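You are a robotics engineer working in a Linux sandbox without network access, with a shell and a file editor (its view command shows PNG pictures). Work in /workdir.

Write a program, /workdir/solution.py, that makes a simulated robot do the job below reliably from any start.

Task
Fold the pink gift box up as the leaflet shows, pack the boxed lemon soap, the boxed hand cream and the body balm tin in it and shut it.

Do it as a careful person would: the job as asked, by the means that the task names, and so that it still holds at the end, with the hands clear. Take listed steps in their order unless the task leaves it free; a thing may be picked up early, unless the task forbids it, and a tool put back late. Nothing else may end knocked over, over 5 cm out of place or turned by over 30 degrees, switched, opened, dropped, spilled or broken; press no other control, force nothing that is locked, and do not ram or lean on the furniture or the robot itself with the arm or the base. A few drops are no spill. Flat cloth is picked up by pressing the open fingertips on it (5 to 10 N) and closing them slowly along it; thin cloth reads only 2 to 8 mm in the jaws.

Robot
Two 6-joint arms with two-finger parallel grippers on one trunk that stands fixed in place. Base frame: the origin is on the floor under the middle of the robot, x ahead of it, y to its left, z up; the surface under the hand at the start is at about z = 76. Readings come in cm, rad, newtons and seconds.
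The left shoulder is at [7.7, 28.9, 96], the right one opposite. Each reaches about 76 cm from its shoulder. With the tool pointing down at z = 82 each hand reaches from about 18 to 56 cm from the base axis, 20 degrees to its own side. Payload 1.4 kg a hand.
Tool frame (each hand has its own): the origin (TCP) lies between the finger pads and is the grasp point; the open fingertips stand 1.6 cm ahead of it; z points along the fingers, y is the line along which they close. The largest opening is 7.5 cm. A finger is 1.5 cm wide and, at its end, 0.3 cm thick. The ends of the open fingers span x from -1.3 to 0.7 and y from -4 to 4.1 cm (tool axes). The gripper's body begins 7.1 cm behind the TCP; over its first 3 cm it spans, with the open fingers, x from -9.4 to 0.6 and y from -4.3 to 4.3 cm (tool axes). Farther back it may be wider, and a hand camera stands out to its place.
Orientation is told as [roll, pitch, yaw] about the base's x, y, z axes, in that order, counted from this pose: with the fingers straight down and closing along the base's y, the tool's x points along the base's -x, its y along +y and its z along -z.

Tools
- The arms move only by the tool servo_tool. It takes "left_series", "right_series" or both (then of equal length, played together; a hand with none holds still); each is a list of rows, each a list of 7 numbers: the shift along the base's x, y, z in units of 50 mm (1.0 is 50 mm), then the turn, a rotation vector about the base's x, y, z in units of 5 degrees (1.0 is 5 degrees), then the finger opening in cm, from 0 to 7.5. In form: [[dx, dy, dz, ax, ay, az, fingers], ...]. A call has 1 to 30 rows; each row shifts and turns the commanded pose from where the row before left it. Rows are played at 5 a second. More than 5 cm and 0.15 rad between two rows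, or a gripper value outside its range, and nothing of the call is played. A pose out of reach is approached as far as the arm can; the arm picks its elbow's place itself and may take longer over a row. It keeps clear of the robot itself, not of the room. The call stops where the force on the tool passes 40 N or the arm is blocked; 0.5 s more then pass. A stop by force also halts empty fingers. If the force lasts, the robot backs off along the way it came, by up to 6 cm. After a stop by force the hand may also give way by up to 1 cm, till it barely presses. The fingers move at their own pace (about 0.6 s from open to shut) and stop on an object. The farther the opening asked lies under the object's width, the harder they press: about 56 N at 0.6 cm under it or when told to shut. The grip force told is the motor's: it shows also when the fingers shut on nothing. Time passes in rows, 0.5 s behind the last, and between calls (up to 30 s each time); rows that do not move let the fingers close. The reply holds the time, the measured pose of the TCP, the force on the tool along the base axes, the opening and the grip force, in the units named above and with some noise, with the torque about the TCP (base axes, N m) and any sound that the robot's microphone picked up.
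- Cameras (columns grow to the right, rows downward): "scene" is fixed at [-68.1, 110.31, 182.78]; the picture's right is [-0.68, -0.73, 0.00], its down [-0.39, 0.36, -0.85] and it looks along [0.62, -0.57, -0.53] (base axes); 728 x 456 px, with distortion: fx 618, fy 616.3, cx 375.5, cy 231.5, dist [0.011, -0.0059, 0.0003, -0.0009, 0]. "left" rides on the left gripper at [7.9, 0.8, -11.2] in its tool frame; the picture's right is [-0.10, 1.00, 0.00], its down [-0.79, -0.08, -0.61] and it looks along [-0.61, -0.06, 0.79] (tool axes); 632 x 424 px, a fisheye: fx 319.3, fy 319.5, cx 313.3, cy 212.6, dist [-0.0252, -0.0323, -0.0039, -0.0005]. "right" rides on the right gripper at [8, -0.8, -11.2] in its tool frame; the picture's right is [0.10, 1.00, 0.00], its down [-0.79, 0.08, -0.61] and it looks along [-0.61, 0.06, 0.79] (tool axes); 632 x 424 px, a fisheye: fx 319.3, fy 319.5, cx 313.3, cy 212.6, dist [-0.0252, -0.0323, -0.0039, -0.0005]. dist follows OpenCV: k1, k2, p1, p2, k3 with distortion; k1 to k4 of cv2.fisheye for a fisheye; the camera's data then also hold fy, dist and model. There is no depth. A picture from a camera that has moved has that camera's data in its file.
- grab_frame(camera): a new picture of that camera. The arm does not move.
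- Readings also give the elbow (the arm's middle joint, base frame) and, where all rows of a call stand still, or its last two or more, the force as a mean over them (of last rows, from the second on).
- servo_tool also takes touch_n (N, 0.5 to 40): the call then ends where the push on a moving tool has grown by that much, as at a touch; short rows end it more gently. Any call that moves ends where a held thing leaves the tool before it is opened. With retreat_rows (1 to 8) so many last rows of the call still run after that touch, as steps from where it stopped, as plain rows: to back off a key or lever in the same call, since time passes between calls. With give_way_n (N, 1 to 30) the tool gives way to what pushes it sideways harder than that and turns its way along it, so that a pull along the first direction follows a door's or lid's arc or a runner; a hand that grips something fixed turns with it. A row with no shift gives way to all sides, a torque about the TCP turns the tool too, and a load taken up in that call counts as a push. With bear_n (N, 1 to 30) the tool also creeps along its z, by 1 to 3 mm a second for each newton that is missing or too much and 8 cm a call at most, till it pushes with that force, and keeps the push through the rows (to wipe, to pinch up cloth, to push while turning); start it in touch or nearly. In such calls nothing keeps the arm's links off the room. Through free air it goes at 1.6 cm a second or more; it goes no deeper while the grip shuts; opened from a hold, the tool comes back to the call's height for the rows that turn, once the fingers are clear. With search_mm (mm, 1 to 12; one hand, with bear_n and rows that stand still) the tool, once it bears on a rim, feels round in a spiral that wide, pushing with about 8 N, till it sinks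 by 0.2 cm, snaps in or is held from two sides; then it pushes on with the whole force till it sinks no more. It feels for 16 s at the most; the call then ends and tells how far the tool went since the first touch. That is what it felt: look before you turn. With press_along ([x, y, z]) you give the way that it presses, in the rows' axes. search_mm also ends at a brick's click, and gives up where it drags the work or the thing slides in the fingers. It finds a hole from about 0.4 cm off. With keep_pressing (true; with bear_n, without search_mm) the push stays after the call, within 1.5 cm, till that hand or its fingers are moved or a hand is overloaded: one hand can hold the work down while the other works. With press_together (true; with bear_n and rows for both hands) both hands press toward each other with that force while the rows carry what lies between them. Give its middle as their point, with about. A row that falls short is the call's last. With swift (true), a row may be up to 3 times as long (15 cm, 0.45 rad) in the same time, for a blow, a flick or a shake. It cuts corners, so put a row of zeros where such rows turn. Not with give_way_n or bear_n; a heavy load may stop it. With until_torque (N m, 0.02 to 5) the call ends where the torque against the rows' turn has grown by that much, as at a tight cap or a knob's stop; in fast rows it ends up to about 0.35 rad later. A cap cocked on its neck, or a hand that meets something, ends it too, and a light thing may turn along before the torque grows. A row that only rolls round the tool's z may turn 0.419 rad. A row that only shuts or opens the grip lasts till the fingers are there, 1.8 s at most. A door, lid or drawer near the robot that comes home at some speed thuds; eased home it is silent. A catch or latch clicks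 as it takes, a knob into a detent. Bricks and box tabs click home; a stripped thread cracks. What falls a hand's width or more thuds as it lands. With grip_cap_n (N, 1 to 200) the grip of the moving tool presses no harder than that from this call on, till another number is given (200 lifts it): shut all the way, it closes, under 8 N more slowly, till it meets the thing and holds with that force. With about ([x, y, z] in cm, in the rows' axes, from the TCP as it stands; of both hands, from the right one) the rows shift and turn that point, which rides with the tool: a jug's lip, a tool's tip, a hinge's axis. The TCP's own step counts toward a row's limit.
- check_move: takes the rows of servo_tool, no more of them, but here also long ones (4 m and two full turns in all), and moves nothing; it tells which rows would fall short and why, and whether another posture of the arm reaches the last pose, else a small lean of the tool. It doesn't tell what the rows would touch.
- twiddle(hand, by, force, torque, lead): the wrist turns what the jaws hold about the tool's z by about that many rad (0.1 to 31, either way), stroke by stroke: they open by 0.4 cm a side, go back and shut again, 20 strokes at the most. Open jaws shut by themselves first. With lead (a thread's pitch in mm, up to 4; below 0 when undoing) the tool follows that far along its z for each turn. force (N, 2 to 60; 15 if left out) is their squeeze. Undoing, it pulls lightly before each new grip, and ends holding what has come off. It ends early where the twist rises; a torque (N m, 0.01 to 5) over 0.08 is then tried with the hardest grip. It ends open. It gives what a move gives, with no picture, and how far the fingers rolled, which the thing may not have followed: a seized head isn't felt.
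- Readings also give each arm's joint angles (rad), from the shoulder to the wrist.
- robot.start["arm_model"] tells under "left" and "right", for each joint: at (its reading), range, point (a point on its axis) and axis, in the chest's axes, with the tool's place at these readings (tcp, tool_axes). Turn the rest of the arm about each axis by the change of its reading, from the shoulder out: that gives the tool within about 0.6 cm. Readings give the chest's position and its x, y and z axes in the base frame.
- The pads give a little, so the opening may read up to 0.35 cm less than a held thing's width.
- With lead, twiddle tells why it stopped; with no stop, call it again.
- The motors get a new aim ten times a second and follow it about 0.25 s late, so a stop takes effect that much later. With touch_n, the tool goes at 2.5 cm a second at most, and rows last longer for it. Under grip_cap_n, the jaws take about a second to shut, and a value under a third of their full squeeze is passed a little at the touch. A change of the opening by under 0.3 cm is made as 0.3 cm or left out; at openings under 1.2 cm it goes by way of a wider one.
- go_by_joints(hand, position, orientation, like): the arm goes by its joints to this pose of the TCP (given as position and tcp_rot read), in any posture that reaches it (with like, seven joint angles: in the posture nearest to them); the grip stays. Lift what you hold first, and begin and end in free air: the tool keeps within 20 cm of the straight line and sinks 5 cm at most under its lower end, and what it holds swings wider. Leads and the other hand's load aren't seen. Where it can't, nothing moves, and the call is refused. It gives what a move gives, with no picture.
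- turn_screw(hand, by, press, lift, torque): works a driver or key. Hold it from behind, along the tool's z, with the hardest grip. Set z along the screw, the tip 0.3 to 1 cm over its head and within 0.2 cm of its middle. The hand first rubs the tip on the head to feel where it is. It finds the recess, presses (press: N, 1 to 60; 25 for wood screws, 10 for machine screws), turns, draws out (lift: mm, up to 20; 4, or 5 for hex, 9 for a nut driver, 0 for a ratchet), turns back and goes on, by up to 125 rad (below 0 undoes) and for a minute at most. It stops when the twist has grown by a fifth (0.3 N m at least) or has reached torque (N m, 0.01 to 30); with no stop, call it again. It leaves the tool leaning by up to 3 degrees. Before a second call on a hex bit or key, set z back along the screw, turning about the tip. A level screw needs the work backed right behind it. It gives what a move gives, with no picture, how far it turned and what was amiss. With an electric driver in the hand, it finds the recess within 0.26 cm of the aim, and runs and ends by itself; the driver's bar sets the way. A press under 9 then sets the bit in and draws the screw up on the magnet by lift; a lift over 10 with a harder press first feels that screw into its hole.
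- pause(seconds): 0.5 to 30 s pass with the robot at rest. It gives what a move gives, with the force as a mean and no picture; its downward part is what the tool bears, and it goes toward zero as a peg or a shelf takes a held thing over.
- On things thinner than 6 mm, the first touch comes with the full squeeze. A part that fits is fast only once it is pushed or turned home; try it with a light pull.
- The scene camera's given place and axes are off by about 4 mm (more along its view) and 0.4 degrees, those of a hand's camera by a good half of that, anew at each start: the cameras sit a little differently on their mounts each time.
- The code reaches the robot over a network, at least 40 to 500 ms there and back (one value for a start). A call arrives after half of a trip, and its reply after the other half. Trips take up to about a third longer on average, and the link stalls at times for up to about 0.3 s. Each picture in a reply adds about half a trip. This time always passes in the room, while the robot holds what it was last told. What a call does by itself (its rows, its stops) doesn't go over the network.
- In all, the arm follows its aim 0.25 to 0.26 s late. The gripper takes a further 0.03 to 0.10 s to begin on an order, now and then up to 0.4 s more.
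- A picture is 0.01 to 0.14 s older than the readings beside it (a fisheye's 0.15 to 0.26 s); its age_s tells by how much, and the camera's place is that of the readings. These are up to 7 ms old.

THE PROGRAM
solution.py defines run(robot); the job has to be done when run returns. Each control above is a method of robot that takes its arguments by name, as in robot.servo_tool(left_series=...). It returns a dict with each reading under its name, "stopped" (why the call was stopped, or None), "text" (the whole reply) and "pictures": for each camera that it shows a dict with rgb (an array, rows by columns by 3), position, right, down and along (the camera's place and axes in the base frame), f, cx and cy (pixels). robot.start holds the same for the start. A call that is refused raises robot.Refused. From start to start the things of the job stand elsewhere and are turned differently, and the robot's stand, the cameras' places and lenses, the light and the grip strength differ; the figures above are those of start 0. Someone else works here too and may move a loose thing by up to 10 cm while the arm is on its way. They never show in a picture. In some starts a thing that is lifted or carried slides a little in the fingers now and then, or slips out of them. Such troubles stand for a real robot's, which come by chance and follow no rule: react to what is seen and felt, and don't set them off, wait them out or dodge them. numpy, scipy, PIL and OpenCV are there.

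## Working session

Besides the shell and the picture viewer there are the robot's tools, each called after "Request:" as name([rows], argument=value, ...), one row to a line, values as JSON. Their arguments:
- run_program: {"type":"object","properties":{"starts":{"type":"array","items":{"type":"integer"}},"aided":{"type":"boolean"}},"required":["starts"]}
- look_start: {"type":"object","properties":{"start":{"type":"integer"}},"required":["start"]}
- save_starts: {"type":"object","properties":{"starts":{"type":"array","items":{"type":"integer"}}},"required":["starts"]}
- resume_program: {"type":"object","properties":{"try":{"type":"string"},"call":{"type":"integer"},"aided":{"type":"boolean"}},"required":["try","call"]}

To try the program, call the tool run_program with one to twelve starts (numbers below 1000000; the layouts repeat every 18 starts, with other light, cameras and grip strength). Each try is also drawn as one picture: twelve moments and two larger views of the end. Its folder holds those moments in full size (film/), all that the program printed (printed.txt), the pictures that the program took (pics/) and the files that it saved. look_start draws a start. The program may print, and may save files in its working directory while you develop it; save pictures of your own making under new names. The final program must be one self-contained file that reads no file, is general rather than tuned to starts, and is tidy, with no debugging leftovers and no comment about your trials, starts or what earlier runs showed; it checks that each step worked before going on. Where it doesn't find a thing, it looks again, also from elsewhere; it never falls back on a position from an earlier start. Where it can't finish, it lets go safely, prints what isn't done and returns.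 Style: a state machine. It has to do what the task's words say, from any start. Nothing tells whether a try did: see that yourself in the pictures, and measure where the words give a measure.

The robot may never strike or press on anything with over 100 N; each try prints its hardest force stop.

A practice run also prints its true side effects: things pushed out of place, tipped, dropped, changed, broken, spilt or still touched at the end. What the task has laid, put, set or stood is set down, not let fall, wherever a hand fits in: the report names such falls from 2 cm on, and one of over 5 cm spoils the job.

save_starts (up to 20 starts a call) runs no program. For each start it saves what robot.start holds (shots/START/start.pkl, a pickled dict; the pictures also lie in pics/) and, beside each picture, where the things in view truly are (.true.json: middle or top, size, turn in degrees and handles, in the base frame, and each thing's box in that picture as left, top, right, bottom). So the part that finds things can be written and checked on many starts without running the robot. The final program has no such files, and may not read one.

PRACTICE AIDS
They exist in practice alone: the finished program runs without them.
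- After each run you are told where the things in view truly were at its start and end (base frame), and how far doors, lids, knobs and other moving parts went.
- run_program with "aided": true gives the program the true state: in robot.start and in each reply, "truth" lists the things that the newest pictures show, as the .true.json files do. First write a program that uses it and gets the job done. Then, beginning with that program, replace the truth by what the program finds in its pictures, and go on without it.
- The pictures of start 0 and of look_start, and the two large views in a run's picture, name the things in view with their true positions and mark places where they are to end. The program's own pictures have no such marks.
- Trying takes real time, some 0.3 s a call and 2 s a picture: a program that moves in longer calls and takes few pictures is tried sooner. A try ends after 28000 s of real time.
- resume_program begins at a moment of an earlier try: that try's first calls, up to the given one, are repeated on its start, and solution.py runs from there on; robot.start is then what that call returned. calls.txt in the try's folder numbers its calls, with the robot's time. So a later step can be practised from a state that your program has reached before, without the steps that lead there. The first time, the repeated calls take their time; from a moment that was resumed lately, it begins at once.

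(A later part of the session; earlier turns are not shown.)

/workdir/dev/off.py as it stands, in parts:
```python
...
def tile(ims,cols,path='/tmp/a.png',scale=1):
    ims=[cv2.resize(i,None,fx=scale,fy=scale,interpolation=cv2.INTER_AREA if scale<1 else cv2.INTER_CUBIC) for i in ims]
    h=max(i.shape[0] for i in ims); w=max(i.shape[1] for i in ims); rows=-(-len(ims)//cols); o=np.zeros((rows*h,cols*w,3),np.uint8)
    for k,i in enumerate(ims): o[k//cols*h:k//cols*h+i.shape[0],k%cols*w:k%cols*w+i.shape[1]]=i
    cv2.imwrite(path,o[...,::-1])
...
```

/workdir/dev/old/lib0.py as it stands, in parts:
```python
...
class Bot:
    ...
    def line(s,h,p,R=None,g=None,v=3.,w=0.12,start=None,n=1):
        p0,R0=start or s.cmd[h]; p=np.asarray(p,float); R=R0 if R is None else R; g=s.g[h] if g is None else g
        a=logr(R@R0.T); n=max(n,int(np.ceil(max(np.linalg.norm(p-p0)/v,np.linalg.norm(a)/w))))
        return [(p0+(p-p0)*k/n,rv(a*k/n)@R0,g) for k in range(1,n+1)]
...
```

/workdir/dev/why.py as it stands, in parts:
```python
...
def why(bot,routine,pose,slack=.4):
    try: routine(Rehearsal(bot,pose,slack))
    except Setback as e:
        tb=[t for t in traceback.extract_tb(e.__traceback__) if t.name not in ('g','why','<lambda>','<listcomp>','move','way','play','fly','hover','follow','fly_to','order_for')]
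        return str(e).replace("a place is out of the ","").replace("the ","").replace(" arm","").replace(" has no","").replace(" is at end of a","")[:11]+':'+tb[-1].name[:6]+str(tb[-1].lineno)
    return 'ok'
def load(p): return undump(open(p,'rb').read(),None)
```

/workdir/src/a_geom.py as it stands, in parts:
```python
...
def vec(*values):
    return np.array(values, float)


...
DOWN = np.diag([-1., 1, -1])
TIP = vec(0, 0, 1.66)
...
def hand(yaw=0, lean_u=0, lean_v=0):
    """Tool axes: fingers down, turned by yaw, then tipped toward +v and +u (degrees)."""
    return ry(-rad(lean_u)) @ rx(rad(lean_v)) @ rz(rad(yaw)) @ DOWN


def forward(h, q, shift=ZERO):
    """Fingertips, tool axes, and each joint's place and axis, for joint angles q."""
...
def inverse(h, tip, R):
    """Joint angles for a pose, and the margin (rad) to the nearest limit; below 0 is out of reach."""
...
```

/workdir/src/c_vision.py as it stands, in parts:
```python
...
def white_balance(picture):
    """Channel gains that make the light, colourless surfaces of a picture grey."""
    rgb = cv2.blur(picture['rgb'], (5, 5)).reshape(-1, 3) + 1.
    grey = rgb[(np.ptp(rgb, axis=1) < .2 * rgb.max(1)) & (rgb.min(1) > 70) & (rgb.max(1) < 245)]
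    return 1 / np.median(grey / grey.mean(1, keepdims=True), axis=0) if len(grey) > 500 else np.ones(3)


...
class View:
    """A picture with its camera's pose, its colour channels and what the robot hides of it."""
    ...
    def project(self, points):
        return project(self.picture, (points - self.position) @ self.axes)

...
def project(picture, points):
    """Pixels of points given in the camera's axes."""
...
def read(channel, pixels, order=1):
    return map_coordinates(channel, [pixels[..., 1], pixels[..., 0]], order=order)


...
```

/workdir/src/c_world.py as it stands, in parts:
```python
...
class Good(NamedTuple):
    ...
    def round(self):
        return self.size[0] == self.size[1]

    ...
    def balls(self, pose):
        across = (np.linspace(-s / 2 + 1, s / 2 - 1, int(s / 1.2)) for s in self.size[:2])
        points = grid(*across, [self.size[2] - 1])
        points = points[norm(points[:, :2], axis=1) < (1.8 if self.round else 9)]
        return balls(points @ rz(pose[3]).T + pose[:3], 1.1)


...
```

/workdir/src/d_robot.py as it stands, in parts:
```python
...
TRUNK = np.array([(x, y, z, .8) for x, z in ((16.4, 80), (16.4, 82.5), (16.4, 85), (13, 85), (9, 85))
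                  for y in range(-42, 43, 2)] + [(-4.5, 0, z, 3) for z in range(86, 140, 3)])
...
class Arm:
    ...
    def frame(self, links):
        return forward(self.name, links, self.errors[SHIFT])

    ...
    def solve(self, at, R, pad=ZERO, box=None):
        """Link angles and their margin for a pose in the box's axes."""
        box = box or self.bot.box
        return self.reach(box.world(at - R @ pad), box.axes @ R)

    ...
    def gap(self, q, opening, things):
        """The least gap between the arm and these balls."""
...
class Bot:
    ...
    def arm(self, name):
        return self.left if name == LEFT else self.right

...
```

```bash
cd /workdir; cat src/f_lid.py; cat dev/shim.py
```

```text
# ---------------------------------------------------------------- the back wall and the lid

LID_PANELS = ('back wall', 'lid', 'flap')
TRAY_GRASP, LID_VIEW = Goal(vec(-SIDE_CREASE, 4, 2.8), hand(-90, 0, -27)), Goal(vec(-2, 12, 14), hand(0, 0, -38))
BEHIND_WALL, UPPER_FINGER, LOWER_FINGER = vec(2, -8.9, 3.3), finger_toward(hand(), V, 7.26), finger_toward(hand(), -V, 7.)


def lid_frame(wall, lid):
    """The lid's crease, the way along the lid and the way out of its inner face, for two crease angles."""
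    return (vec(0, -8.65, HALF_CARD) + 5.11 * polar(-V, UP, wall), polar(-V, UP, wall + lid), polar(-V, UP, wall + lid + 90))


def hold_tray(bot, pose=None, tilt=0.):
    """Have the near side in the left hand, with the box at some pose: tipped up, or pressed on the table."""
    arm = bot.left
    if arm.hold != 'side':
        take_side(arm, NEAR, TRAY_GRASP)
    if pose is not None:
        shift_box(arm, TRAY_GRASP, pose, tilt)
        if not tilt:
            arm.move(Goal(arm.where(), TRAY_GRASP.R, -12 * UP))
        arm.glance()


def raise_lid(bot):
    """Tip the box up, put a finger under the lid, and swing the back wall up as the box comes down."""
    left, right = bot.arms

    def tipped(tilt, torque=ZERO):
        return Goal(tilted(tilt, TRAY_GRASP.at), rx(-rad(tilt)) @ TRAY_GRASP.R, torque=torque)

    def under(tilt, wall, lid, gap, force=0., lean=45):
        crease, along, inward = lid_frame(wall, lid)
        return Goal(tilted(tilt, crease + 16 * along - gap * inward), hand(-75, 15, lean), force * inward)

    hold_tray(bot)
    right.fly(vec(0, -38, 9), hand(-75, 15, 30), opening=SHUT)
    left.move(*(tipped(tilt, -.07 * U) for tilt in (10, 20, 27)))
    right.move(under(27, -3, -2, 5), speed=2)
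    bot.play({left: left.way([tipped(18), tipped(9), TRAY_GRASP._replace(force=-12 * UP)], spin=.05),
              right: right.way([under(18, 15, 8, 1.5, 1), under(9, 35, 12, .5, 1), under(0, 52, 12, .3, 1)])})
    right.move(under(0, 70, 10, .3, 1, 40), under(0, 90, 14, .3, 1, 40))
    bot.wait(4)
    right.move(under(0, 70, 10, .3, 0, 40), under(0, 50, 4, 3, 0, 40), under(0, 30, 0, 4, 0, 40))
    bot.belief.expect('back wall', 38, 8)
    bot.belief.expect('lid', 0, 4)
    for name in ('flap', wing_name(FAR), wing_name(NEAR)):
        bot.belief.expect(name, None, 1)
    bot.belief.loosen(.7, 2.5, 2)
    left.inspect('back wall', {'back wall': 5})


def fold_wing(bot, su, most=158):
    """Pinch a wing from above and swing it far in over the lid."""
    arm, name = bot.right, wing_name(su)

    def grasp(angle, wall=None, twist=0.):
        box = bot.box
        crease, along, inward = lid_frame(box['back wall'] if wall is None else wall, box['lid'])
        out, tip = polar(su * U, inward, angle), rx(-rad(box['base']))
        z, x = -polar(along, out, 5), -polar(out, along, -5)
        return Goal(tilted(box['base'], crease + WING_CREASE * su * U + 13.2 * along + 3.7 * out),
                    tip @ np.array([x, np.cross(z, x), z]).T, torque=tip @ np.cross(U, inward) * su * twist)

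    def drawn_back(goal, distance):
        return goal._replace(at=goal.at - distance * goal.R[:, 2])

    arm.hover(*drawn_back(grasp(bot.box[name]), 5.5)[:2], opening=OPEN)
    start, wall = bot.box[name], bot.box['back wall']
    arm.move(drawn_back(grasp(start), 3), speed=2)
    arm.follow(grasp(start), speed=1, tolerance=.3, repeats=2)
    pinch(arm, name)
    raised = wall + 10 * (su == FAR)
    arm.move(*(grasp(a, np.interp(a, (start, start + 60), (wall, raised)), .18) for a in np.linspace(start, most, 12)[1:]))
    bot.wait(4)
    arm.move(*map(grasp, np.linspace(most, 95, 6)[1:]))
    arm.grip(3.)
    arm.move(drawn_back(grasp(95), 6), speed=2.5)
    bot.belief.expect(name, 90, 6)
    bot.belief.loosen(.4, 1.5, 2.5)
    arm.inspect(name, {name: 55}, from_here=False)


def fold_flap(bot, most=108):
    """Pinch the flap by its end and bend it in; it is left springy, so that it will hold the lid shut."""
    arm = bot.right

    def grasp(wall, lid, angle, back=0., torque=ZERO):
        crease, along, inward = lid_frame(wall, lid)
        out = polar(along, inward, angle)
        R = np.array([-U, np.cross(out, U), -out]).T @ ry(rad(-25))
        return Goal(crease + LID * along + 2.3 * out + 2 * U - back * R[:, 2], R, torque=torque)

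    def angles():
        return vec(bot.box['back wall'], bot.box['lid'], bot.box['flap'])

    arm.hover(*grasp(*angles(), back=6)[:2], opening=OPEN)
    start, bent = angles(), vec(24, 5, most)
    rest = vec(start[0] + 3, start[1], 55)
    arm.follow(grasp(*start), speed=1, tolerance=.3, repeats=2)
    pinch(arm, 'flap')
    arm.move(*(grasp(*a, torque=-.15 * U) for a in np.linspace(start, bent, 9)[1:]))
    bot.wait(4)
    arm.move(*(grasp(*a) for a in np.linspace(bent, rest, 7)[1:]))
    arm.grip(5.)
    arm.move(grasp(*rest, back=6))
    bot.belief.expect('flap', 55, 7)
    bot.belief.loosen(.4, 1.5, 3)
    arm.inspect('flap', {'flap': 25})


def lid_is_down(box):
    return box['back wall'] > 80 and box['back wall'] + box['lid'] > 174


def expect_lid(belief, angles, spread):
    for name, angle in zip(LID_PANELS, angles):
        belief.expect(name, angle, spread)


def bring_lid_over(bot):
    """Get the right hand's lower finger behind the upright back wall and its upper finger on the lid."""
    arm, R, wall, lid = bot.right, hand(0, 0, 55), bot.box['back wall'], bot.box['lid']

    def on_lid(wall, least, distance, force=1., gap=0.):
        crease, along, inward = lid_frame(wall, max(lid, least))
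        return Goal(crease + distance * along - (HALF_CARD + gap) * inward + BEHIND_WALL * U, R, force * inward)

    if lid < 30:
        arm.hover(on_lid(wall, 0, 15.5, gap=2.5).at, R, UPPER_FINGER, 7.)
        arm.move(on_lid(wall + 5, 0, 15.5, .5), on_lid(max(wall, 60), 3, 15), on_lid(max(wall, 78), 8, 13), on_lid(89, 14, 10, 1.5),
                 pad=UPPER_FINGER)
        arm.move(on_lid(90, 26, 8, 2.5), on_lid(90, 36, 6.8, 3), pad=UPPER_FINGER, speed=.8)
    else:
        arm.hover(BEHIND_WALL - 10 * V + 2 * UP, R, LOWER_FINGER, 7.)
        arm.follow(*(Goal(BEHIND_WALL - gap * V, R) for gap in (6, 3, 1.5)), pad=LOWER_FINGER, repeats=0)
    arm.follow(Goal(BEHIND_WALL, R), pad=LOWER_FINGER, repeats=1)
    for lean in (48, 42):
        arm.move(Goal(BEHIND_WALL, hand(0, 0, lean), vec(0, 1, -2), -.15 * U), pad=LOWER_FINGER, spin=.04)


def shut_lid(bot):
    """The right hand brings the lid over while the left one tucks its flap in; then the lid is pressed home."""
    left, right = bot.arms
    stop = hand(0, 0, -50)

    def pusher(v, z):
        return Goal(vec(-2, v, z), LID_VIEW.R)

    def on_flap(gape, angle, distance, gap=.15):
        crease, along, inward = lid_frame(90, 90 - gape)
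        return pusher(*(crease + LID * along + distance * polar(along, inward, angle)
                        + (HALF_CARD + gap) * polar(along, inward, angle - 90) - .9 * V * (angle > 105))[1:])

    right.park()
    left.hover(vec(-2, 11, 6), stop, opening=SHUT)
    left.follow(Goal(vec(-2, 9.1, 3.8), stop), repeats=1)
    left.hold = 'box'
    bring_lid_over(bot)
    left.move(pusher(13, 5), pusher(12.5, 11.5), on_flap(26, 55, 3.7, .8))
    for lean, *flap in ((39, 26, 60, 3.7), (39, 26, 85, 3.6), (39, 26, 110, 3.5), (39, 26, 112, 3.4),
                        (33, 19, 110, 3.2), (28, 13, 108, 2.8), (25, 10, 104, 2.1), (23, 9, 104, 1.8)):
        goals = {right: (Goal(BEHIND_WALL, hand(0, 0, lean)), LOWER_FINGER), left: (on_flap(*flap), ZERO)}
        bot.play({arm: arm.way([goal], pad, speed=.5, spin=.05, give=arm.present_give()) for arm, (goal, pad) in goals.items()})
    right.follow(Goal(vec(2, -2.3, 6.1), hand(0, 0, 23)), pad=UPPER_FINGER, repeats=2)
    left.move(pusher(9, 7.5), pusher(11, 9))
    right.move(Goal(BEHIND_WALL, hand(0, 0, 18), -4 * UP, -.3 * U), pad=LOWER_FINGER, spin=.04)
    left.move(pusher(8, 9), pusher(6.5, 6.8))
    left.follow(pusher(6.5, 5.9), pusher(6.5, 5.3), repeats=2)
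    bot.wait(4)
    right.move(Goal(BEHIND_WALL + vec(0, -3, 8), hand(0, 0, 15)), pad=LOWER_FINGER, speed=2)
    left.move(pusher(8, 9), LID_VIEW)
    left.hold = None
    expect_lid(bot.belief, (90, 90, 90), 4)
    bot.belief.loosen(1, 4)


def lid_stays_shut(bot):
    """With both hands off the box, only pink card may show where the lid belongs, and its rim has to lie low."""
    bot.right.park()
    bot.left.fly(LID_VIEW.at, LID_VIEW.R, opening=SHUT)
    view, top = bot.view(LEFT), bot.box.world(grid(range(-6, 7), range(-6, 7), [WALL]))
    covered = (read(view.pink, view.project(top[view.sees(top)])) > .5).mean() > .9
    if not covered:
        expect_lid(bot.belief, (52, 54, 70), 8)
    bot.left.inspect('lid', *(dict(zip(LID_PANELS, angles)) for angles in ((60, 40, 60), (75, 58, 74), (85, 72, 70))))
    return covered and lid_is_down(bot.box)


# ================================================================ DEV SHIM
import pickle, base64, sys, time
np.set_printoptions(precision=2, suppress=True, linewidth=200)
NM = lambda n: {'lid flap': 'flap'}.get(n, n).replace('right', 'near').replace('left', 'far').replace('lid wing', 'wing')
AB = lambda n: ''.join({'near': 'N', 'far': 'F'}.get(w, w[0]) for w in n.split())
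class Tap:
    def __init__(s, r, n=0, T=None):
        s._r = r; s.n = n; s.start = r.start; s.T = T or {}; s.Refused = r.Refused; s.log = []; s.t = 0; s.note(r.start); s.fresh = set()
    def note(s, r):
        s.t = r.get('time', s.t); s.fresh = set()
        for t in r.get('truth') or []:
            k = NM(t['name'][14:]) if t['name'].startswith('pink') else t['name']; s.T[k] = t; s.fresh.add(k)
        f = [norm(r.get(h + '_contact_force', [0])) for h in HANDS]
        if max(f) > 32: print('  FORCE', s.n, np.round(f))
        if r.get('stopped'): print('  TEXT', s.n, r['stopped'][:75], [r[h + '_grip_width'] for h in HANDS], np.round(f))
        for l in r.get('text', '').split('\n'):
            if l.startswith('stopped'): continue
            if any(k in l for k in ('heard', 'out of reach', 'leant', 'stopped in', 'left the', 'slip')) and s.n: print('  TEXT', s.n, l[:150])
    def __getattr__(s, k):
        def call(**kw):
            s.n += 1; r = getattr(s._r, k)(**kw)
            if k != 'check_move': s.note(r)
            return r
        return call
def true_pose(tap):
    t = tap.T.get('')
    if t is None: return None
    p = np.r_[t['centre'][:2], wrap(rad(t['yaw'] - 180))]
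    p[:2] -= (rz(p[2]) @ tilted(t['tilt'], ZERO))[:2]
    return p
def angles(tap):
    return ' '.join(f"{AB(n)}{tap.T[n]['now']:.0f}" + '?' * (n not in tap.fresh) for n in BLANK.names[1:] if n in tap.T and abs(tap.T[n]['now']) >= 1)
def errors(bot):
    tap = bot.robot; p = true_pose(tap)
    if p is None: return str((bot.belief.state[:3] * [1, 1, 57.3]).round(1)) + ' ' + ' '.join(f'{AB(n)}{bot.box[n]:.0f}' for n in BLANK.names[1:] if abs(bot.box[n]) > 2)
    return 'e' + str(((bot.belief.state[:3] - p) * [1, 1, 57.3]).round(1)) + '?' * ('' not in tap.fresh) + ' ' + ' '.join(f"{AB(n)}{bot.box[n]:.0f}/{tap.T[n]['now']:.0f}" for n in BLANK.names[1:] if n in tap.fresh and abs(bot.box[n] - tap.T[n]['now']) > 3)
def tell(arm, tag, pad=ZERO):
    bot = arm.bot; at, R = arm.pose(pad); p = true_pose(bot.robot)
    print(' ', tag, arm.name[0], at.round(1), 'F', (bot.box.axes.T @ arm.force).round().astype(int), 'g%.1f' % arm.width, angles(bot.robot), '' if p is None else (p * [1, 1, 57.3]).round(1))
def plain(o):
    if isinstance(o, Belief): return ('B', o.__dict__)
    return o
class Pick(pickle.Pickler):
    def persistent_id(s, o): return ('S', o.name) if isinstance(o, State) else ('G', GOODS.index(o)) if isinstance(o, Good) else ('P', tuple(o)) if isinstance(o, Goal) else None
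class Unpick(pickle.Unpickler):
    def persistent_load(s, p): return State[p[1]] if p[0] == 'S' else Goal(*p[1]) if p[0] == 'P' else GOODS[p[1]]
import io
def dumps(o): b = io.BytesIO(); Pick(b).dump(o); return b.getvalue()
def loads(b): return Unpick(io.BytesIO(b)).load()
def dump(job):
    bot = job.bot; skip = ('robot', 'bot', 'belief', 'left', 'right', 'arms', 'states')
    f = lambda o: {k: v for k, v in o.__dict__.items() if k not in skip}
    return dumps(dict(job=f(job), bot=f(bot), belief=f(bot.belief), arms=[f(a) for a in bot.arms], n=bot.robot.n, T=bot.robot.T, t=bot.robot.t))
def undump(data, robot):
    d = loads(data); job = Job.__new__(Job); bot = job.bot = Bot.__new__(Bot); bot.belief = Belief()
    bot.left, bot.right = bot.arms = Arm.__new__(Arm), Arm.__new__(Arm); bot.robot = robot and Tap(robot, d['n'], d['T'])
    for o, v in zip((job, bot, bot.belief, *bot.arms), (d['job'], d['bot'], d['belief'], *d['arms'])): o.__dict__.update(v)
    for a in bot.arms: a.bot = bot
    job.__dict__.setdefault('moves', 0); [a.__dict__.setdefault('grasp', TRAY_GRASP) for a in bot.arms]
    return job
JOB = [None]
def mark(name):
    tap = JOB[0].bot.robot; open(f'm{tap.n}.pkl', 'wb').write(dump(JOB[0])); p = true_pose(tap)
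    print(f'## {name} @{tap.n} t{tap.t:.0f}', angles(tap), '' if p is None else (p * [1, 1, 57.3]).round(1), [a.width for a in JOB[0].bot.arms] * (name == 'RECOVER'))
_look, _view = Bot.look, Bot.view
def view(self, camera, picture=None):
    v = _view(self, camera, picture); v.call = 0 if picture else self.robot.n; return v
def look(self, view, *guesses, **kw):
    before = dump(JOB[0]); fit = _look(self, view, *guesses, **kw)
    self.robot.log.append(dict(call=view.call, camera=view.camera, state=before, guesses=guesses, fresh=self.robot.fresh, pic={k: v for k, v in view.picture.items() if k != 'rgb'}))
    print(f'  look@{view.call} {view.camera[0]} {fit.found[0]:.0f}/{fit.expected[0]:.0f} s{fit.surprise:.0f}' + ' BAD' * (not fit.sound), errors(self)); return fit
Bot.look, Bot.view = look, view
_shows = Fit.shows
def shows(self, name):
    i = BLANK.names.index(name); T = JOB[0].bot.robot.T; r = _shows(self, name)
    print(f"  ? {AB(name)} {self.found[i]:.0f}/{self.expected[i]:.0f} sd{self.belief.spread(name):.1f} {self.belief.box[name]:.0f}/{T[name]['now'] if name in T else np.nan:.0f}" + ' UNSEEN' * (not r)); return r
Fit.shows = shows
BLOB = None
MOCK = False
STOP = None
class Halt(BaseException): pass
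def traced(f):
    @functools.wraps(f)
    def g(first, *a, **k):
        bot = getattr(first, 'bot', first)
        if isinstance(bot, Rehearsal): return f(first, *a, **k)
        print(f'> {f.__name__}', *[x.name if hasattr(x, 'name') else np.round(x * [1, 1, 57.3] if f.__name__ in ('carry_box', 'hold_tray') else x, 1) if isinstance(x, np.ndarray) else x for x in a if not isinstance(x, Grasp)], f'@{bot.robot.n} t{bot.robot.t:.0f}')
        r = f(first, *a, **k); p = true_pose(bot.robot); print('  =', angles(bot.robot), '' if p is None else (p * [1, 1, 57.3]).round(1)); return r
    return g
for _n in 'drag_blank carry_box loosen_far_side loosen_near_side lift_side crease_side turn_ear loosen_front prefold_front roll_front click_front level_wall_top hold_tray raise_lid fold_wing fold_flap shut_lid lid_stays_shut pack_good draw_nearer'.split():
    if _n in globals(): globals()[_n] = traced(globals()[_n])
def staged(name):
    f = getattr(Job, name)
    def g(self):
        if self.state.name == STOP: mark(STOP); raise Halt
        if getattr(self, 'marked', None) != self.state: self.marked = self.state; mark(self.state.name)
        else: open(f'm{self.bot.robot.n}.pkl', 'wb').write(dump(self))
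        return f(self)
    setattr(Job, name, g)
for _n in 'survey raise_sides turn_ears fold_front raise_back turn_wings turn_flap pack shut recover'.split(): staged(_n)
_note = Job.note_good
def note_good(self, good, pose):
    t = [v for k, v in self.bot.robot.T.items() if good.name in k]
    print('  good', good.name, None if pose is None else (pose * [1, 1, 1, 57.3]).round(1), *([t[0]['centre'], t[0]['yaw'], t[0]['tilt']] if t else [])); return _note(self, good, pose)
Job.note_good = note_good
_leaf = find_leaflet
def find_leaflet(views):
    r = _leaf(views); print('  leaflet', None if r is None else (r[-11, :2].round(1), r[0, :2].round(1))); return r
def run(robot):
    if BLOB:
        key = lambda d: abs(loads(d).get('t', 0) - robot.start.get('time', 0))
        job = undump(min(map(base64.b64decode, BLOB), key=key), robot)
    else: job = Job(Tap(robot))
    JOB[0] = job; t0 = time.time(); so = sys.stdout
    if not MOCK: sys.stdout = open('log.txt', 'w', buffering=1)
    try: (globals().get('main') or Job.run)(job)
    except Halt: pass
    except Exception:
        if MOCK: raise
        import traceback; traceback.print_exc(file=sys.stdout); print(traceback.format_exc()[-300:], file=so)
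    finally:
        pickle.dump(job.bot.robot.log, open('looks.pkl', 'wb')); open('end.pkl', 'wb').write(dump(job)); print('END', job.state.name, 'calls', job.bot.robot.n, 'sim %.0f real %.0f' % (job.bot.robot.t, time.time() - t0), angles(job.bot.robot)); sys.stdout = so
```

```bash
cd /workdir; for s in 54:226 56:255 56:464 59:467 59:469; do echo "== $s"; grep -n "^ *${s#*:}[ .:]" runs/082_start${s%:*}/calls.txt | cut -c1-300; done; grep -n "leant" -B6 -A3 runs/082_start59/log.txt | cut -c1-200; ls runs/082_start59; cat dev/gaps.py; grep -h "leant" runs/*/log.txt | cut -c1-90 | sed 's/TEXT [0-9]*//' | sed 's/[0-9]* N//' | sort | uniq -c
```

```text
== 54:226
226:226 535.7 s servo_tool
== 56:255
255:255 522.2 s servo_tool
== 56:464
464:464 937.3 s servo_tool
== 59:467
467:467 1127.1 s servo_tool
== 59:469
469:469 1130.9 s servo_tool
191-  look@458 l 175/222 s4 e[-0.2 -0.3  0.3] wt68/86
192-  = fw89 wt86 iw93 bw39 f58 Fs89 Ffe90? Fbe87 Fw91? Ns90 Nfe90 Nbe88 Nw90? [32.9 -1.7 -3. ]
193-  look@465 l 151/218 s0 e[ 0.2 -0.4 -0.7] wt68/86
194-  good lemon soap [30.5 -5.6 76.3 -1.7] [30.6, -5.2, 77.6] 178.0 0
195-## LID @465 t1116 fw89 wt86 iw93 bw39 f58 Fs89 Ffe90? Fbe87 Fw91? Ns90 Nfe90 Nbe88 Nw90? [32.9 -1.7 -3. ] []
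196-> shut_lid @465 t1116
197:  TEXT 467 the left forearm leant on something, up to 7 N
198-  look@468 l 181/252 s9 e[ 0.1 -0.4 -0.6] wt68/86 Ffe83/90
199:  TEXT 469 the left forearm leant on something, up to 5 N
200-  look@472 r 67/71 s3 e[ 0.1 -0.4 -0.7] wt68/86 Ffe83/90
201-  = fw90 wt85 iw94 bw88 l94 f86 Fs89? Ffe90 Fbe90 Fw90 Ns90? Nfe90 Nbe90 Nw90? [32.9 -1.6 -1. ]
202-> lid_stays_shut @496 t1186
calls.txt
end.pkl
film
film.png
log.txt
looks.pkl
m0.pkl
m117.pkl
m138.pkl
m149.pkl
m16.pkl
m163.pkl
m180.pkl
m193.pkl
m213.pkl
m227.pkl
m251.pkl
m265.pkl
m287.pkl
m30.pkl
m320.pkl
m329.pkl
m341.pkl
m354.pkl
m374.pkl
m38.pkl
m388.pkl
m405.pkl
m410.pkl
m429.pkl
m445.pkl
m465.pkl
m496.pkl
m51.pkl
m73.pkl
m84.pkl
m98.pkl
pics
printed.txt
solution.py
_pl = Bot.play; GAP = {}
def play(self, ways, **o):
    _pl(self, ways, **o)
    for arm in ways:
        if self.other(arm).hold:
            import inspect as I
            n = [f.function for f in I.stack() if f.function in OPS][:1]
            GAP[n and n[0] or '-'] = min(GAP.get(n and n[0] or '-', 9), round(arm.gap(arm.links(), arm.opening, self.other(arm).balls()), 1))
OPS = 'loosen_near_side lift_side crease_side turn_ear loosen_front prefold_front roll_front click_front raise_lid fold_wing fold_flap shut_lid'.split()
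Bot.play = play
def main(job):
    job.run(); print({k: float(v) for k, v in GAP.items()})
      3    the left forearm leant on something, up to 
```

```bash
cd /workdir; cat src/a_geom.py
```

```text
"""Fold the pink gift box as its leaflet shows, pack the three toiletries and shut the lid.

Lengths are in cm. The box's own axes are u (away from the robot), v (to the box's front)
and z (up from the table). A hand's place is the point between its fingertips.
"""
import collections
import copy
import enum
import functools
import itertools
import re
from typing import NamedTuple

import cv2
import numpy as np
from scipy.ndimage import map_coordinates
from scipy.optimize import least_squares
from scipy.spatial.distance import cdist
from scipy.spatial.transform import Rotation

rad, deg, norm = np.radians, np.degrees, np.linalg.norm
U, V, UP = np.eye(3)
ZERO = np.zeros(3)
TABLE = 76.0
LEFT, RIGHT = HANDS = ('left', 'right')
SCENE = 'scene'
SIDE = {LEFT: 1., RIGHT: -1.}
OTHER = {LEFT: RIGHT, RIGHT: LEFT}


class Setback(Exception):
    """A step did not go as it should have."""


# ---------------------------------------------------------------- geometry

def vec(*values):
    return np.array(values, float)


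def unit(v):
    return v / (norm(v, axis=-1, keepdims=True) + 1e-12)


def turn(rotvec):
    return cv2.Rodrigues(np.asarray(rotvec, float))[0]


def rotvec(R):
    return Rotation.from_matrix(R).as_rotvec()


def rx(a):
    c, s = np.cos(a), np.sin(a)
    return np.array([[1, 0, 0], [0, c, -s], [0, s, c]])


def ry(a):
    c, s = np.cos(a), np.sin(a)
    return np.array([[c, 0, s], [0, 1, 0], [-s, 0, c]])


def rz(a):
    c, s = np.cos(a), np.sin(a)
    return np.array([[c, -s, 0], [s, c, 0], [0, 0, 1]])


def wrap(a):
    return (a + np.pi) % (2 * np.pi) - np.pi


def polar(first, second, degrees):
    """The direction that is turned from the first one toward the second."""
    return np.cos(rad(degrees)) * first + np.sin(rad(degrees)) * second


def balls(points, radius):
    return np.c_[points, np.full(len(points), radius)]


def grid(*axes):
    return np.array(list(itertools.product(*axes)), float)


def segment_distance(points, a, b):
    t = np.clip((points - a) @ (b - a) / ((b - a) @ (b - a)), 0, 1)
    return norm(points - a - t[:, None] * (b - a), axis=1)


# ---------------------------------------------------------------- the arms' build

DOWN = np.diag([-1., 1, -1])
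TIP = vec(0, 0, 1.66)
LIMITS = np.array([[-2.583, 3.019], [-1.536, 2.059], [0.035, 3.054],
                   [-1.536, 1.536], [0.035, 3.107], [-2.059, 2.059]])
STIFFNESS = vec(80, 80, 80, 10, 10, 10)
SHOULDER = {LEFT: vec(6, 30), RIGHT: vec(6, -30)}
UPPER_ARM, FOREARM, FOREARM_KINK = 26.4, np.hypot(24.5, 6), np.arctan2(6, 24.5)
PLATE = np.array([(-10, -42, 80), (16.4, 42, 85)])
LINK_WEIGHTS = vec(1.4, 1, .45, .4, .65) * 9.81


def hand(yaw=0, lean_u=0, lean_v=0):
    """Tool axes: fingers down, turned by yaw, then tipped toward +v and +u (degrees)."""
    return ry(-rad(lean_u)) @ rx(rad(lean_v)) @ rz(rad(yaw)) @ DOWN


def forward(h, q, shift=ZERO):
    """Fingertips, tool axes, and each joint's place and axis, for joint angles q."""
    s = SIDE[h]
    base, Ra = vec(*SHOULDER[h], 96) + shift, rz(-s * q[0])
    shoulder, Rb = base + 2 * Ra[:, 0], Ra @ ry(q[1])
    elbow, Rc = shoulder + UPPER_ARM * Rb[:, 2], Rb @ ry(q[2] - np.pi / 2)
    wrist, Rd = elbow + Rc @ vec(24.5, 0, 6), Rc @ ry(q[3] - np.pi / 2)
    palm, Re = wrist - 7.4 * Rd[:, 2], Rd @ rx(s * (q[4] - np.pi / 2))
    R = Re @ rz(s * q[5]) @ DOWN
    places = np.array([base, shoulder, elbow, wrist, palm, palm])
    axes = np.array([-s * UP, Ra[:, 1], Ra[:, 1], Ra[:, 1], s * Rd[:, 0], s * Re[:, 2]])
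    return palm + R @ (vec(4.4, 0, 16.63) + TIP), R, places, axes


def inverse(h, tip, R):
    """Joint angles for a pose, and the margin (rad) to the nearest limit; below 0 is out of reach."""
    s = SIDE[h]
    palm = tip - R @ (vec(4.4, 0, 16.63) + TIP) - vec(*SHOULDER[h], 96)
    azimuth = np.arctan2(palm[1], palm[0])
    z = rz(-azimuth) @ R[:, 2]
    sideways, pitch = np.arcsin(np.clip(z[1], -1, 1)), np.arctan2(-z[0], -z[2])
    out, up = np.hypot(palm[0], palm[1]) - 2 + 7.4 * np.sin(pitch), palm[2] + 7.4 * np.cos(pitch)
    span = np.hypot(out, up)
    bend = np.arccos(np.clip((span ** 2 - UPPER_ARM ** 2 - FOREARM ** 2) / (2 * UPPER_ARM * FOREARM), -1, 1))
    q1 = np.arctan2(out, up) - np.arctan2(FOREARM * np.sin(bend), UPPER_ARM + FOREARM * np.cos(bend))
    q2 = bend + FOREARM_KINK
    roll = (rz(azimuth) @ ry(pitch) @ rx(sideways)).T @ R @ DOWN
    q = vec(-s * azimuth, q1, q2, wrap(pitch + np.pi - q1 - q2), np.pi / 2 + s * sideways,
            s * np.arctan2(roll[1, 0], roll[0, 0]))
    return q, min(joint_margin(q), (UPPER_ARM + FOREARM - span) / 10, (norm(palm[:2]) - 8) / 15)


def nearest(h, tip, R, start):
    """The joint angles that come nearest to a pose that is out of reach; its place counts more than its turn."""
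    def misfit(q):
        at, axes, *_ = forward(h, q)
        return np.r_[at - tip, 4 * rotvec(axes @ R.T)]

    low, high = np.maximum(LIMITS[:, 0] + .04, [-9, -9, FOREARM_KINK + .1, -9, -9, -9]), LIMITS[:, 1] - .04
    fit = least_squares(misfit, np.clip(start, low, high), bounds=(low, high), max_nfev=15)
    return fit.x, norm(fit.fun)


def joint_margin(q):
    return min((q - LIMITS[:, 0]).min(), (LIMITS[:, 1] - q).min())


def gravity_torque(h, q):
    _, R, P, axes = forward(h, q)
    middles = np.vstack([(P[1:4] + P[2:5]) / 2, P[4] + 3 * R[:, 2], P[4] + 8 * R[:, 2] + R[:, 0]])
    torque = np.zeros(6)
    for i in range(1, 6):
        lever = LINK_WEIGHTS[i - 1:] @ (middles[i - 1:] - P[i]) / 100
        torque[i] = lever[0] * axes[i, 1] - lever[1] * axes[i, 0]
    return torque


def hand_distance(points, opening):
    """Signed distance of points (tool axes, from the fingertips) to the fingers, body and camera."""
    def solid(*faces):
        faces = np.array(faces)
        return norm(np.maximum(faces, 0), axis=0) + np.minimum(faces.max(0), 0)

    top = np.maximum
    x, wide, back = points[..., 0], np.abs(points[..., 1]), -points[..., 2]
    y = wide - opening / 2
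    return np.min([
        solid(top(-back, back - 3), top(x - .67 - .06 * back, (-.54 - .73 * back - x) / 1.24),
              top(-y, y - .27 - .13 * back)),
        solid(top(3 - back, back - 8), top(x - 1, top((2.37 - 1.7 * back - x) / 1.97, -9.2 - x)),
              top(-y, top((y + .6 - .42 * back) / 1.08, y - 2.3))),
        solid(top(7.6 - back, back - 10.8), top(x - .7, -9.4 - x), wide - 4.4),
        solid(top(10 - back, back - 22), np.hypot(x + 4.4, wide) - 3.3),
        solid(top(11.3 - back, back - 17), top(x - 10.8, -x), wide - 2.6)], axis=0)


def hand_corners(opening):
    """Corners of the hand's outline, in tool axes from the fingertips."""
    rings = ((0, (-.54, .67), opening / 2 + .27), (3, (-2.8, .9), opening / 2 + .66),
             (7, (-9.3, 1), opening / 2 + 2.3), (10.8, (-9.4, .7), 4.4),
             (11.3, (6, 10.8), 2.6), (17, (-7.7, 3, 10.8), 2.6))
    return np.array([(x, s * y, -back) for back, xs, y in rings for x in xs for s in (-1, 1)])


def arm_balls(frame, opening):
    """Balls (x, y, z, radius) that roughly cover an arm and its hand."""
    tip, R, P, _ = frame
    links = [balls(np.linspace(a, b, 8), 4.) for a, b in zip(P[1:4], P[2:5])]
    fingers = [(x, s * (opening / 2 + y), z, r) for s in (-1, 1)
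               for x, y, z, r in ((0, 0, -.7, 1), (-.8, 0, -2.7, 1.9), (-1.3, .3, -5, 2.6), (-4.5, .3, -6, 2.6))]
    parts = np.array(fingers + [(x, y, -9, 3.3) for x in (-1.8, -6.8) for y in (-2.2, 2.2)]
                     + [(-4.4, 0, -14, 4), (3, 0, -15, 2), (8.5, 0, -13.5, 3)])
    return np.vstack(links + [np.c_[parts[:, :3] @ R.T + tip, parts[:, 3]]])
```

```bash
cd /workdir; grep -l "leant" runs/*/log.txt; grep -h -B4 "leant" $(grep -l "leant" runs/*/log.txt | head -1) | cut -c1-200; cat runs/082_start59/printed.txt | head; cat dev/why.py; sed -n 1,60p dev/off.py; cat src/c_world.py | sed -n 1,45p; grep -n "leaflet" runs/082_start59/log.txt
```

```text
runs/070_start20/log.txt
runs/082_start59/log.txt
  look@124 l 119/122 s6 e[ 0.1 -0.1 -0.3] Fs84/90
  125 l [-10.3   0.8   3.2] lead [-0.3  0.2 -0.7] z [ 0.01 -0.51] F [1 0 1] g0.0 Ns0 Fs90 bw-0 Nw0? [38.2 -7.4  1. ]
  126 l [-10.1   0.8   1.1] lead [-4.7  8.1 -6.4] z [ 0.02 -0.51] F [-1  1 22] g0.0 Ns0 Fs90 bw0 Nw0? [38.2 -7.4  1. ]
  TEXT 127 right hand out of reach, approached as far as the arm can: row 11 (row 11: the arm would meet the other arm; short by 0.3 cm and 0.017 rad)
  TEXT 127 the left forearm leant on something, up to 31 N
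"""why.py PKL routine-expr : map where a routine fails"""
exec(open('/workdir/dev/off.py').read())
import traceback,sys
def why(bot,routine,pose,slack=.4):
    try: routine(Rehearsal(bot,pose,slack))
    except Setback as e:
        tb=[t for t in traceback.extract_tb(e.__traceback__) if t.name not in ('g','why','<lambda>','<listcomp>','move','way','play','fly','hover','follow','fly_to','order_for')]
        return str(e).replace("a place is out of the ","").replace("the ","").replace(" arm","").replace(" has no","").replace(" is at end of a","")[:11]+':'+tb[-1].name[:6]+str(tb[-1].lineno)
    return 'ok'
def load(p): return undump(open(p,'rb').read(),None)
"""offline replay of logged looks"""
import glob,os,json
exec(''.join(open(f).read() for f in sorted(glob.glob('/workdir/src/*.py'))+['/workdir/dev/shim.py']))
Bot.look,Bot.view=_look,_view
Job.note_good=_note; find_leaflet=_leaf
def tile(ims,cols,path='/tmp/a.png',scale=1):
    ims=[cv2.resize(i,None,fx=scale,fy=scale,interpolation=cv2.INTER_AREA if scale<1 else cv2.INTER_CUBIC) for i in ims]
    h=max(i.shape[0] for i in ims); w=max(i.shape[1] for i in ims); rows=-(-len(ims)//cols); o=np.zeros((rows*h,cols*w,3),np.uint8)
    for k,i in enumerate(ims): o[k//cols*h:k//cols*h+i.shape[0],k%cols*w:k%cols*w+i.shape[1]]=i
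    cv2.imwrite(path,o[...,::-1])
def folder(n,s=None): return sorted(glob.glob(f'/workdir/runs/{n:03d}_start{"*" if s is None else s}'))[0]
def looks(n,s=None):
    d=folder(n,s); L=pickle.load(open(d+'/looks.pkl','rb')); files=sorted(glob.glob(d+'/pics/*.png'),key=lambda f:int(os.path.basename(f).split('_')[0])); J={}
    for f in files:
        j=json.load(open(f[:-4]+'.json')); J[f]=j
    for e in L:
        c=[f for f in files if f.endswith(e['camera']+'.png') and np.allclose(J[f]['position'],e['pic']['position'],atol=.011) and abs(J[f].get('age_s',0)-e['pic'].get('age_s',0))<1e-3]
        e['file']=c[0] if c else None
    return [e for e in L if e['file']]
def revive(e):
    job=undump(e['state'],None); pic=dict(e['pic'],rgb=cv2.imread(e['file'])[...,::-1].copy()); b=copy.deepcopy(job.bot.belief)
    v=job.bot.view(e['camera'],pic); job.bot.belief=b; v.place(b.state); e['T']=loads(e['state'])['T']; return job,v
def truth_box(T,default=None,fresh=None):
    st=np.zeros(BOX_SIZE) if default is None else default.state.copy()
    for n,t in T.items():
        if 'now' in t and n in BLANK.names: st[crease_index(n)]=rad(t['now'])
    st[:3]=*T['']['centre'][:2],wrap(rad(T['']['yaw']-180)); x0=st[:3].copy()
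    P=[(BLANK.names.index(n or 'base'),t['centre']) for n,t in T.items() if n in ('','front wall','wall top','back wall','lid','near side','far side') and (fresh is None or n in fresh or n=='')]
    def f(x):
        st[:3]=x; st[3]=rad(T['']['tilt']); R,t=Box(st).frames()
        return np.concatenate([(R[i]@np.r_[(lambda o:(o.min(0)+o.max(0))/2)(BLANK.panels[BLANK.names[i]][3]),0]+t[i]-c)[:2] for i,c in P]+[[(x[2]-x0[2])*3]])
    f(least_squares(f,x0).x); return Box(st)
def draw(v,belief,text=''):
    v.place(belief.state); im=v.picture['rgb'].copy(); im[v.clear==0]//=2; E=Edges(v,belief.box)
    if len(E.point):
        sh,f=find_edges(v,E.pixel,E.normal,np.full(len(E.point),3.),E.strip,E.lined)
        for p,f,g,l in zip(E.pixel,f,f&(abs(sh)<1.5),E.lined): cv2.circle(im,(int(p[0]*8),int(p[1]*8)),12,(0,255,255*int(l)) if g else (255,255,0) if f else (255,0,0),-1,cv2.LINE_AA,3)
    cv2.putText(im,text,(5,20),0,.6,(255,255,0),2); return im


# ---------------------------------------------------------------- the leaflet and the goods

DRAWINGS = ((-14.8, 5.5, 3.2), (-2.3, 5.2, 3.6), (12.8, 4.6, 3.4), (-14.8, 14.5, 2), (-4.7, 14.3, 2), (6, 14, 2.2),
            (15.8, 14, 2.3), (-14.8, 23.2, 1.8), (-5, 23.2, 1.8), (5.3, 23.2, 1.8), (15.3, 23.6, 2))


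def on_easel(spots):
    """Points of the leaflet (across, up its slope) from the middle of its easel."""
    return np.c_[.48 * spots[:, 1] - 9.65, -spots[:, 0], .88 * spots[:, 1]]


def find_leaflet(views):
    """Balls that cover the leaflet and the foot of its easel, found by its pink drawings; None if it is not seen."""
    spots = grid(np.arange(-20, 20.1, 1), np.arange(1, 28, 1.14))
    outside = np.min([norm(spots - (a, b), axis=1) - r for a, b, r in DRAWINGS], axis=0)
    weights = (outside < 0) / (outside < 0).sum() - (outside > 2) / (outside > 2).sum()
    pose, score = search(views, on_easel(spots), weights, vec(44, 50, 0), (18, 22, rad(30)))
    if score < .4:
        return None
    points = np.vstack([on_easel(grid(np.linspace(-21, 21, 22), np.linspace(0, 30, 16))),
                        grid(np.linspace(-9.6, 9.6, 11), [-21], [0])])
    return balls(points @ rz(pose[2]).T + vec(*pose[:2], TABLE), .8)


class Good(NamedTuple):
    """A thing to pack: its size, the hues and least saturation of its coloured part, and where that part begins."""
    name: str
    size: tuple
    hues: tuple
    saturation: float
    coloured_from: float = 0.

    @property
    def round(self):
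        return self.size[0] == self.size[1]

    def outline(self, pose, lowest=0.):
        """Points along its upper and lower rim for a pose (x, y, z of its foot, turn)."""
        rim = np.array([polar(U, V, a) for a in range(0, 360, 15)]) if self.round else grid((-1, 0, 1), (-1, 0, 1), [0])
        points = np.vstack([rim * self.size / 2 + z * UP for z in (lowest, self.size[2])])
        return points @ rz(pose[3]).T + pose[:3]

    def balls(self, pose):
5:  leaflet (array([35.3, 22.5]), array([37.5, 64.5]))
```

```bash
cd /workdir/dev; export OMP_NUM_THREADS=1; cat > /tmp/t.py <<'E'
exec(open('/workdir/dev/why.py').read())
import glob
for f in ['082_start59/m465','082_start54/m549','082_start56/m537','082_start57/m484','082_start60/m482','082_start62/m473']:
    job=load(f'/workdir/runs/{f}.pkl'); bot=job.bot; arm=bot.left
    for at in (vec(-2,11,6),vec(-2,9.1,3.8)):
        q,m=arm.solve(at,hand(0,0,-50)); tip,R,P,_=arm.frame(q)
        print(f,q.round(2),round(m,2),'elbow',P[2].round(1),'wrist',P[3].round(1),'palm',P[4].round(1),{k:round(arm.gap(q,0,b),1) for k,b in bot.things.items() if k in('leaflet','behind')},round(arm.gap(q,0,TRUNK),1),round(arm.gap(q,0,bot.right.balls()),1))
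E
python3 /tmp/t.py; ls ../runs/082_start59/film; sed -n 460,475p ../runs/082_start59/calls.txt
```

```text
082_start59/m465 [0.24 0.44 2.23 0.28 0.72 0.26] 0.68 elbow [ 19.5  26.9 120. ] wrist [ 35.6  23.1 101. ] palm [37.1 22.7 93.8] {'leaflet': np.float64(2.0), 'behind': np.float64(9.0)} 4.9 9.0
082_start59/m465 [0.3  0.51 2.25 0.12 0.73 0.35] 0.69 elbow [ 20.9  25.7 119.1] wrist [35.1 21.4 98.7] palm [36.9 20.8 91.6] {'leaflet': np.float64(1.3), 'behind': np.float64(9.0)} 4.3 9.0
082_start54/m549 [0.2  0.52 2.09 0.42 0.7  0.15] 0.67 elbow [ 19.9  27.  119.2] wrist [ 37.2  23.5 101.1] palm [38.  23.3 93.8] {'leaflet': np.float64(7.7), 'behind': np.float64(9.0)} 5.7 9.0
082_start54/m549 [0.26 0.58 2.11 0.27 0.71 0.23] 0.68 elbow [ 21.   25.9 118.3] wrist [36.5 21.8 98.8] palm [37.8 21.4 91.6] {'leaflet': np.float64(8.2), 'behind': np.float64(9.0)} 5.1 9.0
082_start56/m537 [0.24 0.45 2.2  0.28 0.72 0.27] 0.68 elbow [ 19.2  26.9 119.8] wrist [ 35.6  23.  101. ] palm [37.  22.6 93.8] {'leaflet': np.float64(8.7), 'behind': np.float64(9.0)} 4.9 9.0
082_start56/m537 [0.29 0.52 2.22 0.13 0.73 0.36] 0.7 elbow [ 20.6  25.7 118.9] wrist [35.  21.3 98.7] palm [36.9 20.7 91.6] {'leaflet': np.float64(9.0), 'behind': np.float64(9.0)} 4.4 9.0
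082_start57/m484 [0.23 0.42 2.26 0.25 0.72 0.28] 0.68 elbow [ 18.9  27.1 120.2] wrist [ 34.7  23.3 101. ] palm [36.3 23.  93.8] {'leaflet': np.float64(2.6), 'behind': np.float64(9.0)} 4.2 9.0
082_start57/m484 [0.29 0.49 2.28 0.09 0.73 0.37] 0.7 elbow [ 20.4  25.8 119.4] wrist [34.2 21.7 98.7] palm [36.2 21.1 91.6] {'leaflet': np.float64(4.2), 'behind': np.float64(9.0)} 3.6 9.0
082_start60/m482 [0.23 0.46 2.18 0.28 0.72 0.28] 0.68 elbow [ 19.3  27.  119.7] wrist [ 35.8  23.1 101. ] palm [37.3 22.7 93.8] {'leaflet': np.float64(3.3), 'behind': np.float64(9.0)} 5.2 9.0
082_start60/m482 [0.29 0.53 2.2  0.13 0.73 0.37] 0.7 elbow [ 20.7  25.8 118.8] wrist [35.3 21.4 98.7] palm [37.2 20.9 91.6] {'leaflet': np.float64(3.5), 'behind': np.float64(9.0)} 4.7 9.0
082_start62/m473 [0.23 0.43 2.24 0.25 0.72 0.29] 0.68 elbow [ 18.7  27.  120.1] wrist [ 34.7  23.2 101. ] palm [36.3 22.8 93.8] {'leaflet': np.float64(9.0), 'behind': np.float64(9.0)} 4.3 9.0
082_start62/m473 [0.29 0.51 2.25 0.09 0.73 0.38] 0.7 elbow [ 20.2  25.7 119.2] wrist [34.2 21.5 98.7] palm [36.2 20.9 91.6] {'leaflet': np.float64(9.0), 'behind': np.float64(9.0)} 3.7 9.0
00_0s.png
01_37s.png
02_88s.png
03_134s.png
04_196s.png
05_275s.png
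06_435s.png
07_600s.png
08_782s.png
09_913s.png
10_1069s.png
11_1199s.png
460 1109.0 s servo_tool
461 1111.2 s servo_tool
462 1112.4 s servo_tool
463 1114.4 s servo_tool
464 1116.0 s servo_tool
465 1116.5 s grab_frame
466 1125.2 s servo_tool
467 1127.1 s servo_tool
468 1127.5 s grab_frame
469 1130.9 s servo_tool
470 1132.2 s servo_tool
471 1136.2 s servo_tool
472 1136.7 s grab_frame
473 1141.6 s servo_tool
474 1144.0 s servo_tool
475 1145.6 s servo_tool
```

```bash
cd /workdir/dev; export OMP_NUM_THREADS=1; cat > /tmp/t.py <<'E'
exec(open('/workdir/dev/why.py').read())
import pickle
ims=[]
for s in (0,5,7,11):
    try: st=pickle.load(open(f'/workdir/shots/{s}/start.pkl','rb'))
    except Exception as e: print(e); continue
    p=st['pictures']['scene']; v=View('scene',p,white_balance(p),np.zeros((0,4)))
    R=Rotation.from_euler('xyz', st['left_tcp_rot']).as_matrix() @ DOWN
    q=inverse('left',st['left_position']+R@TIP,R)[0]; tip,R,P,ax=forward('left',q)
    K=4; im=cv2.resize(p['rgb'],None,fx=K,fy=K,interpolation=cv2.INTER_CUBIC); im=np.clip(255*(im/255)**.55,0,255).astype(np.uint8)
    def pt(x): return tuple(((v.project(np.array([x]))[0]+.5)*K).astype(int).tolist())
    for a,b in zip(P[1:4],P[2:5]): cv2.line(im,pt(a),pt(b),(255,0,0),1)
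    for k in range(-8,9,2): cv2.circle(im,pt(P[4]+k*ax[4]),2,(0,255,0),-1)
    for k in range(-8,9,2): cv2.circle(im,pt(P[3]+k*ax[3]),2,(255,255,0),-1)
    c=pt(P[4]); ims.append(im[max(0,c[1]-300):c[1]+280,c[0]-280:c[0]+280])
tile(ims,2)
E
python3 /tmp/t.py
```

```text
(no output)
```

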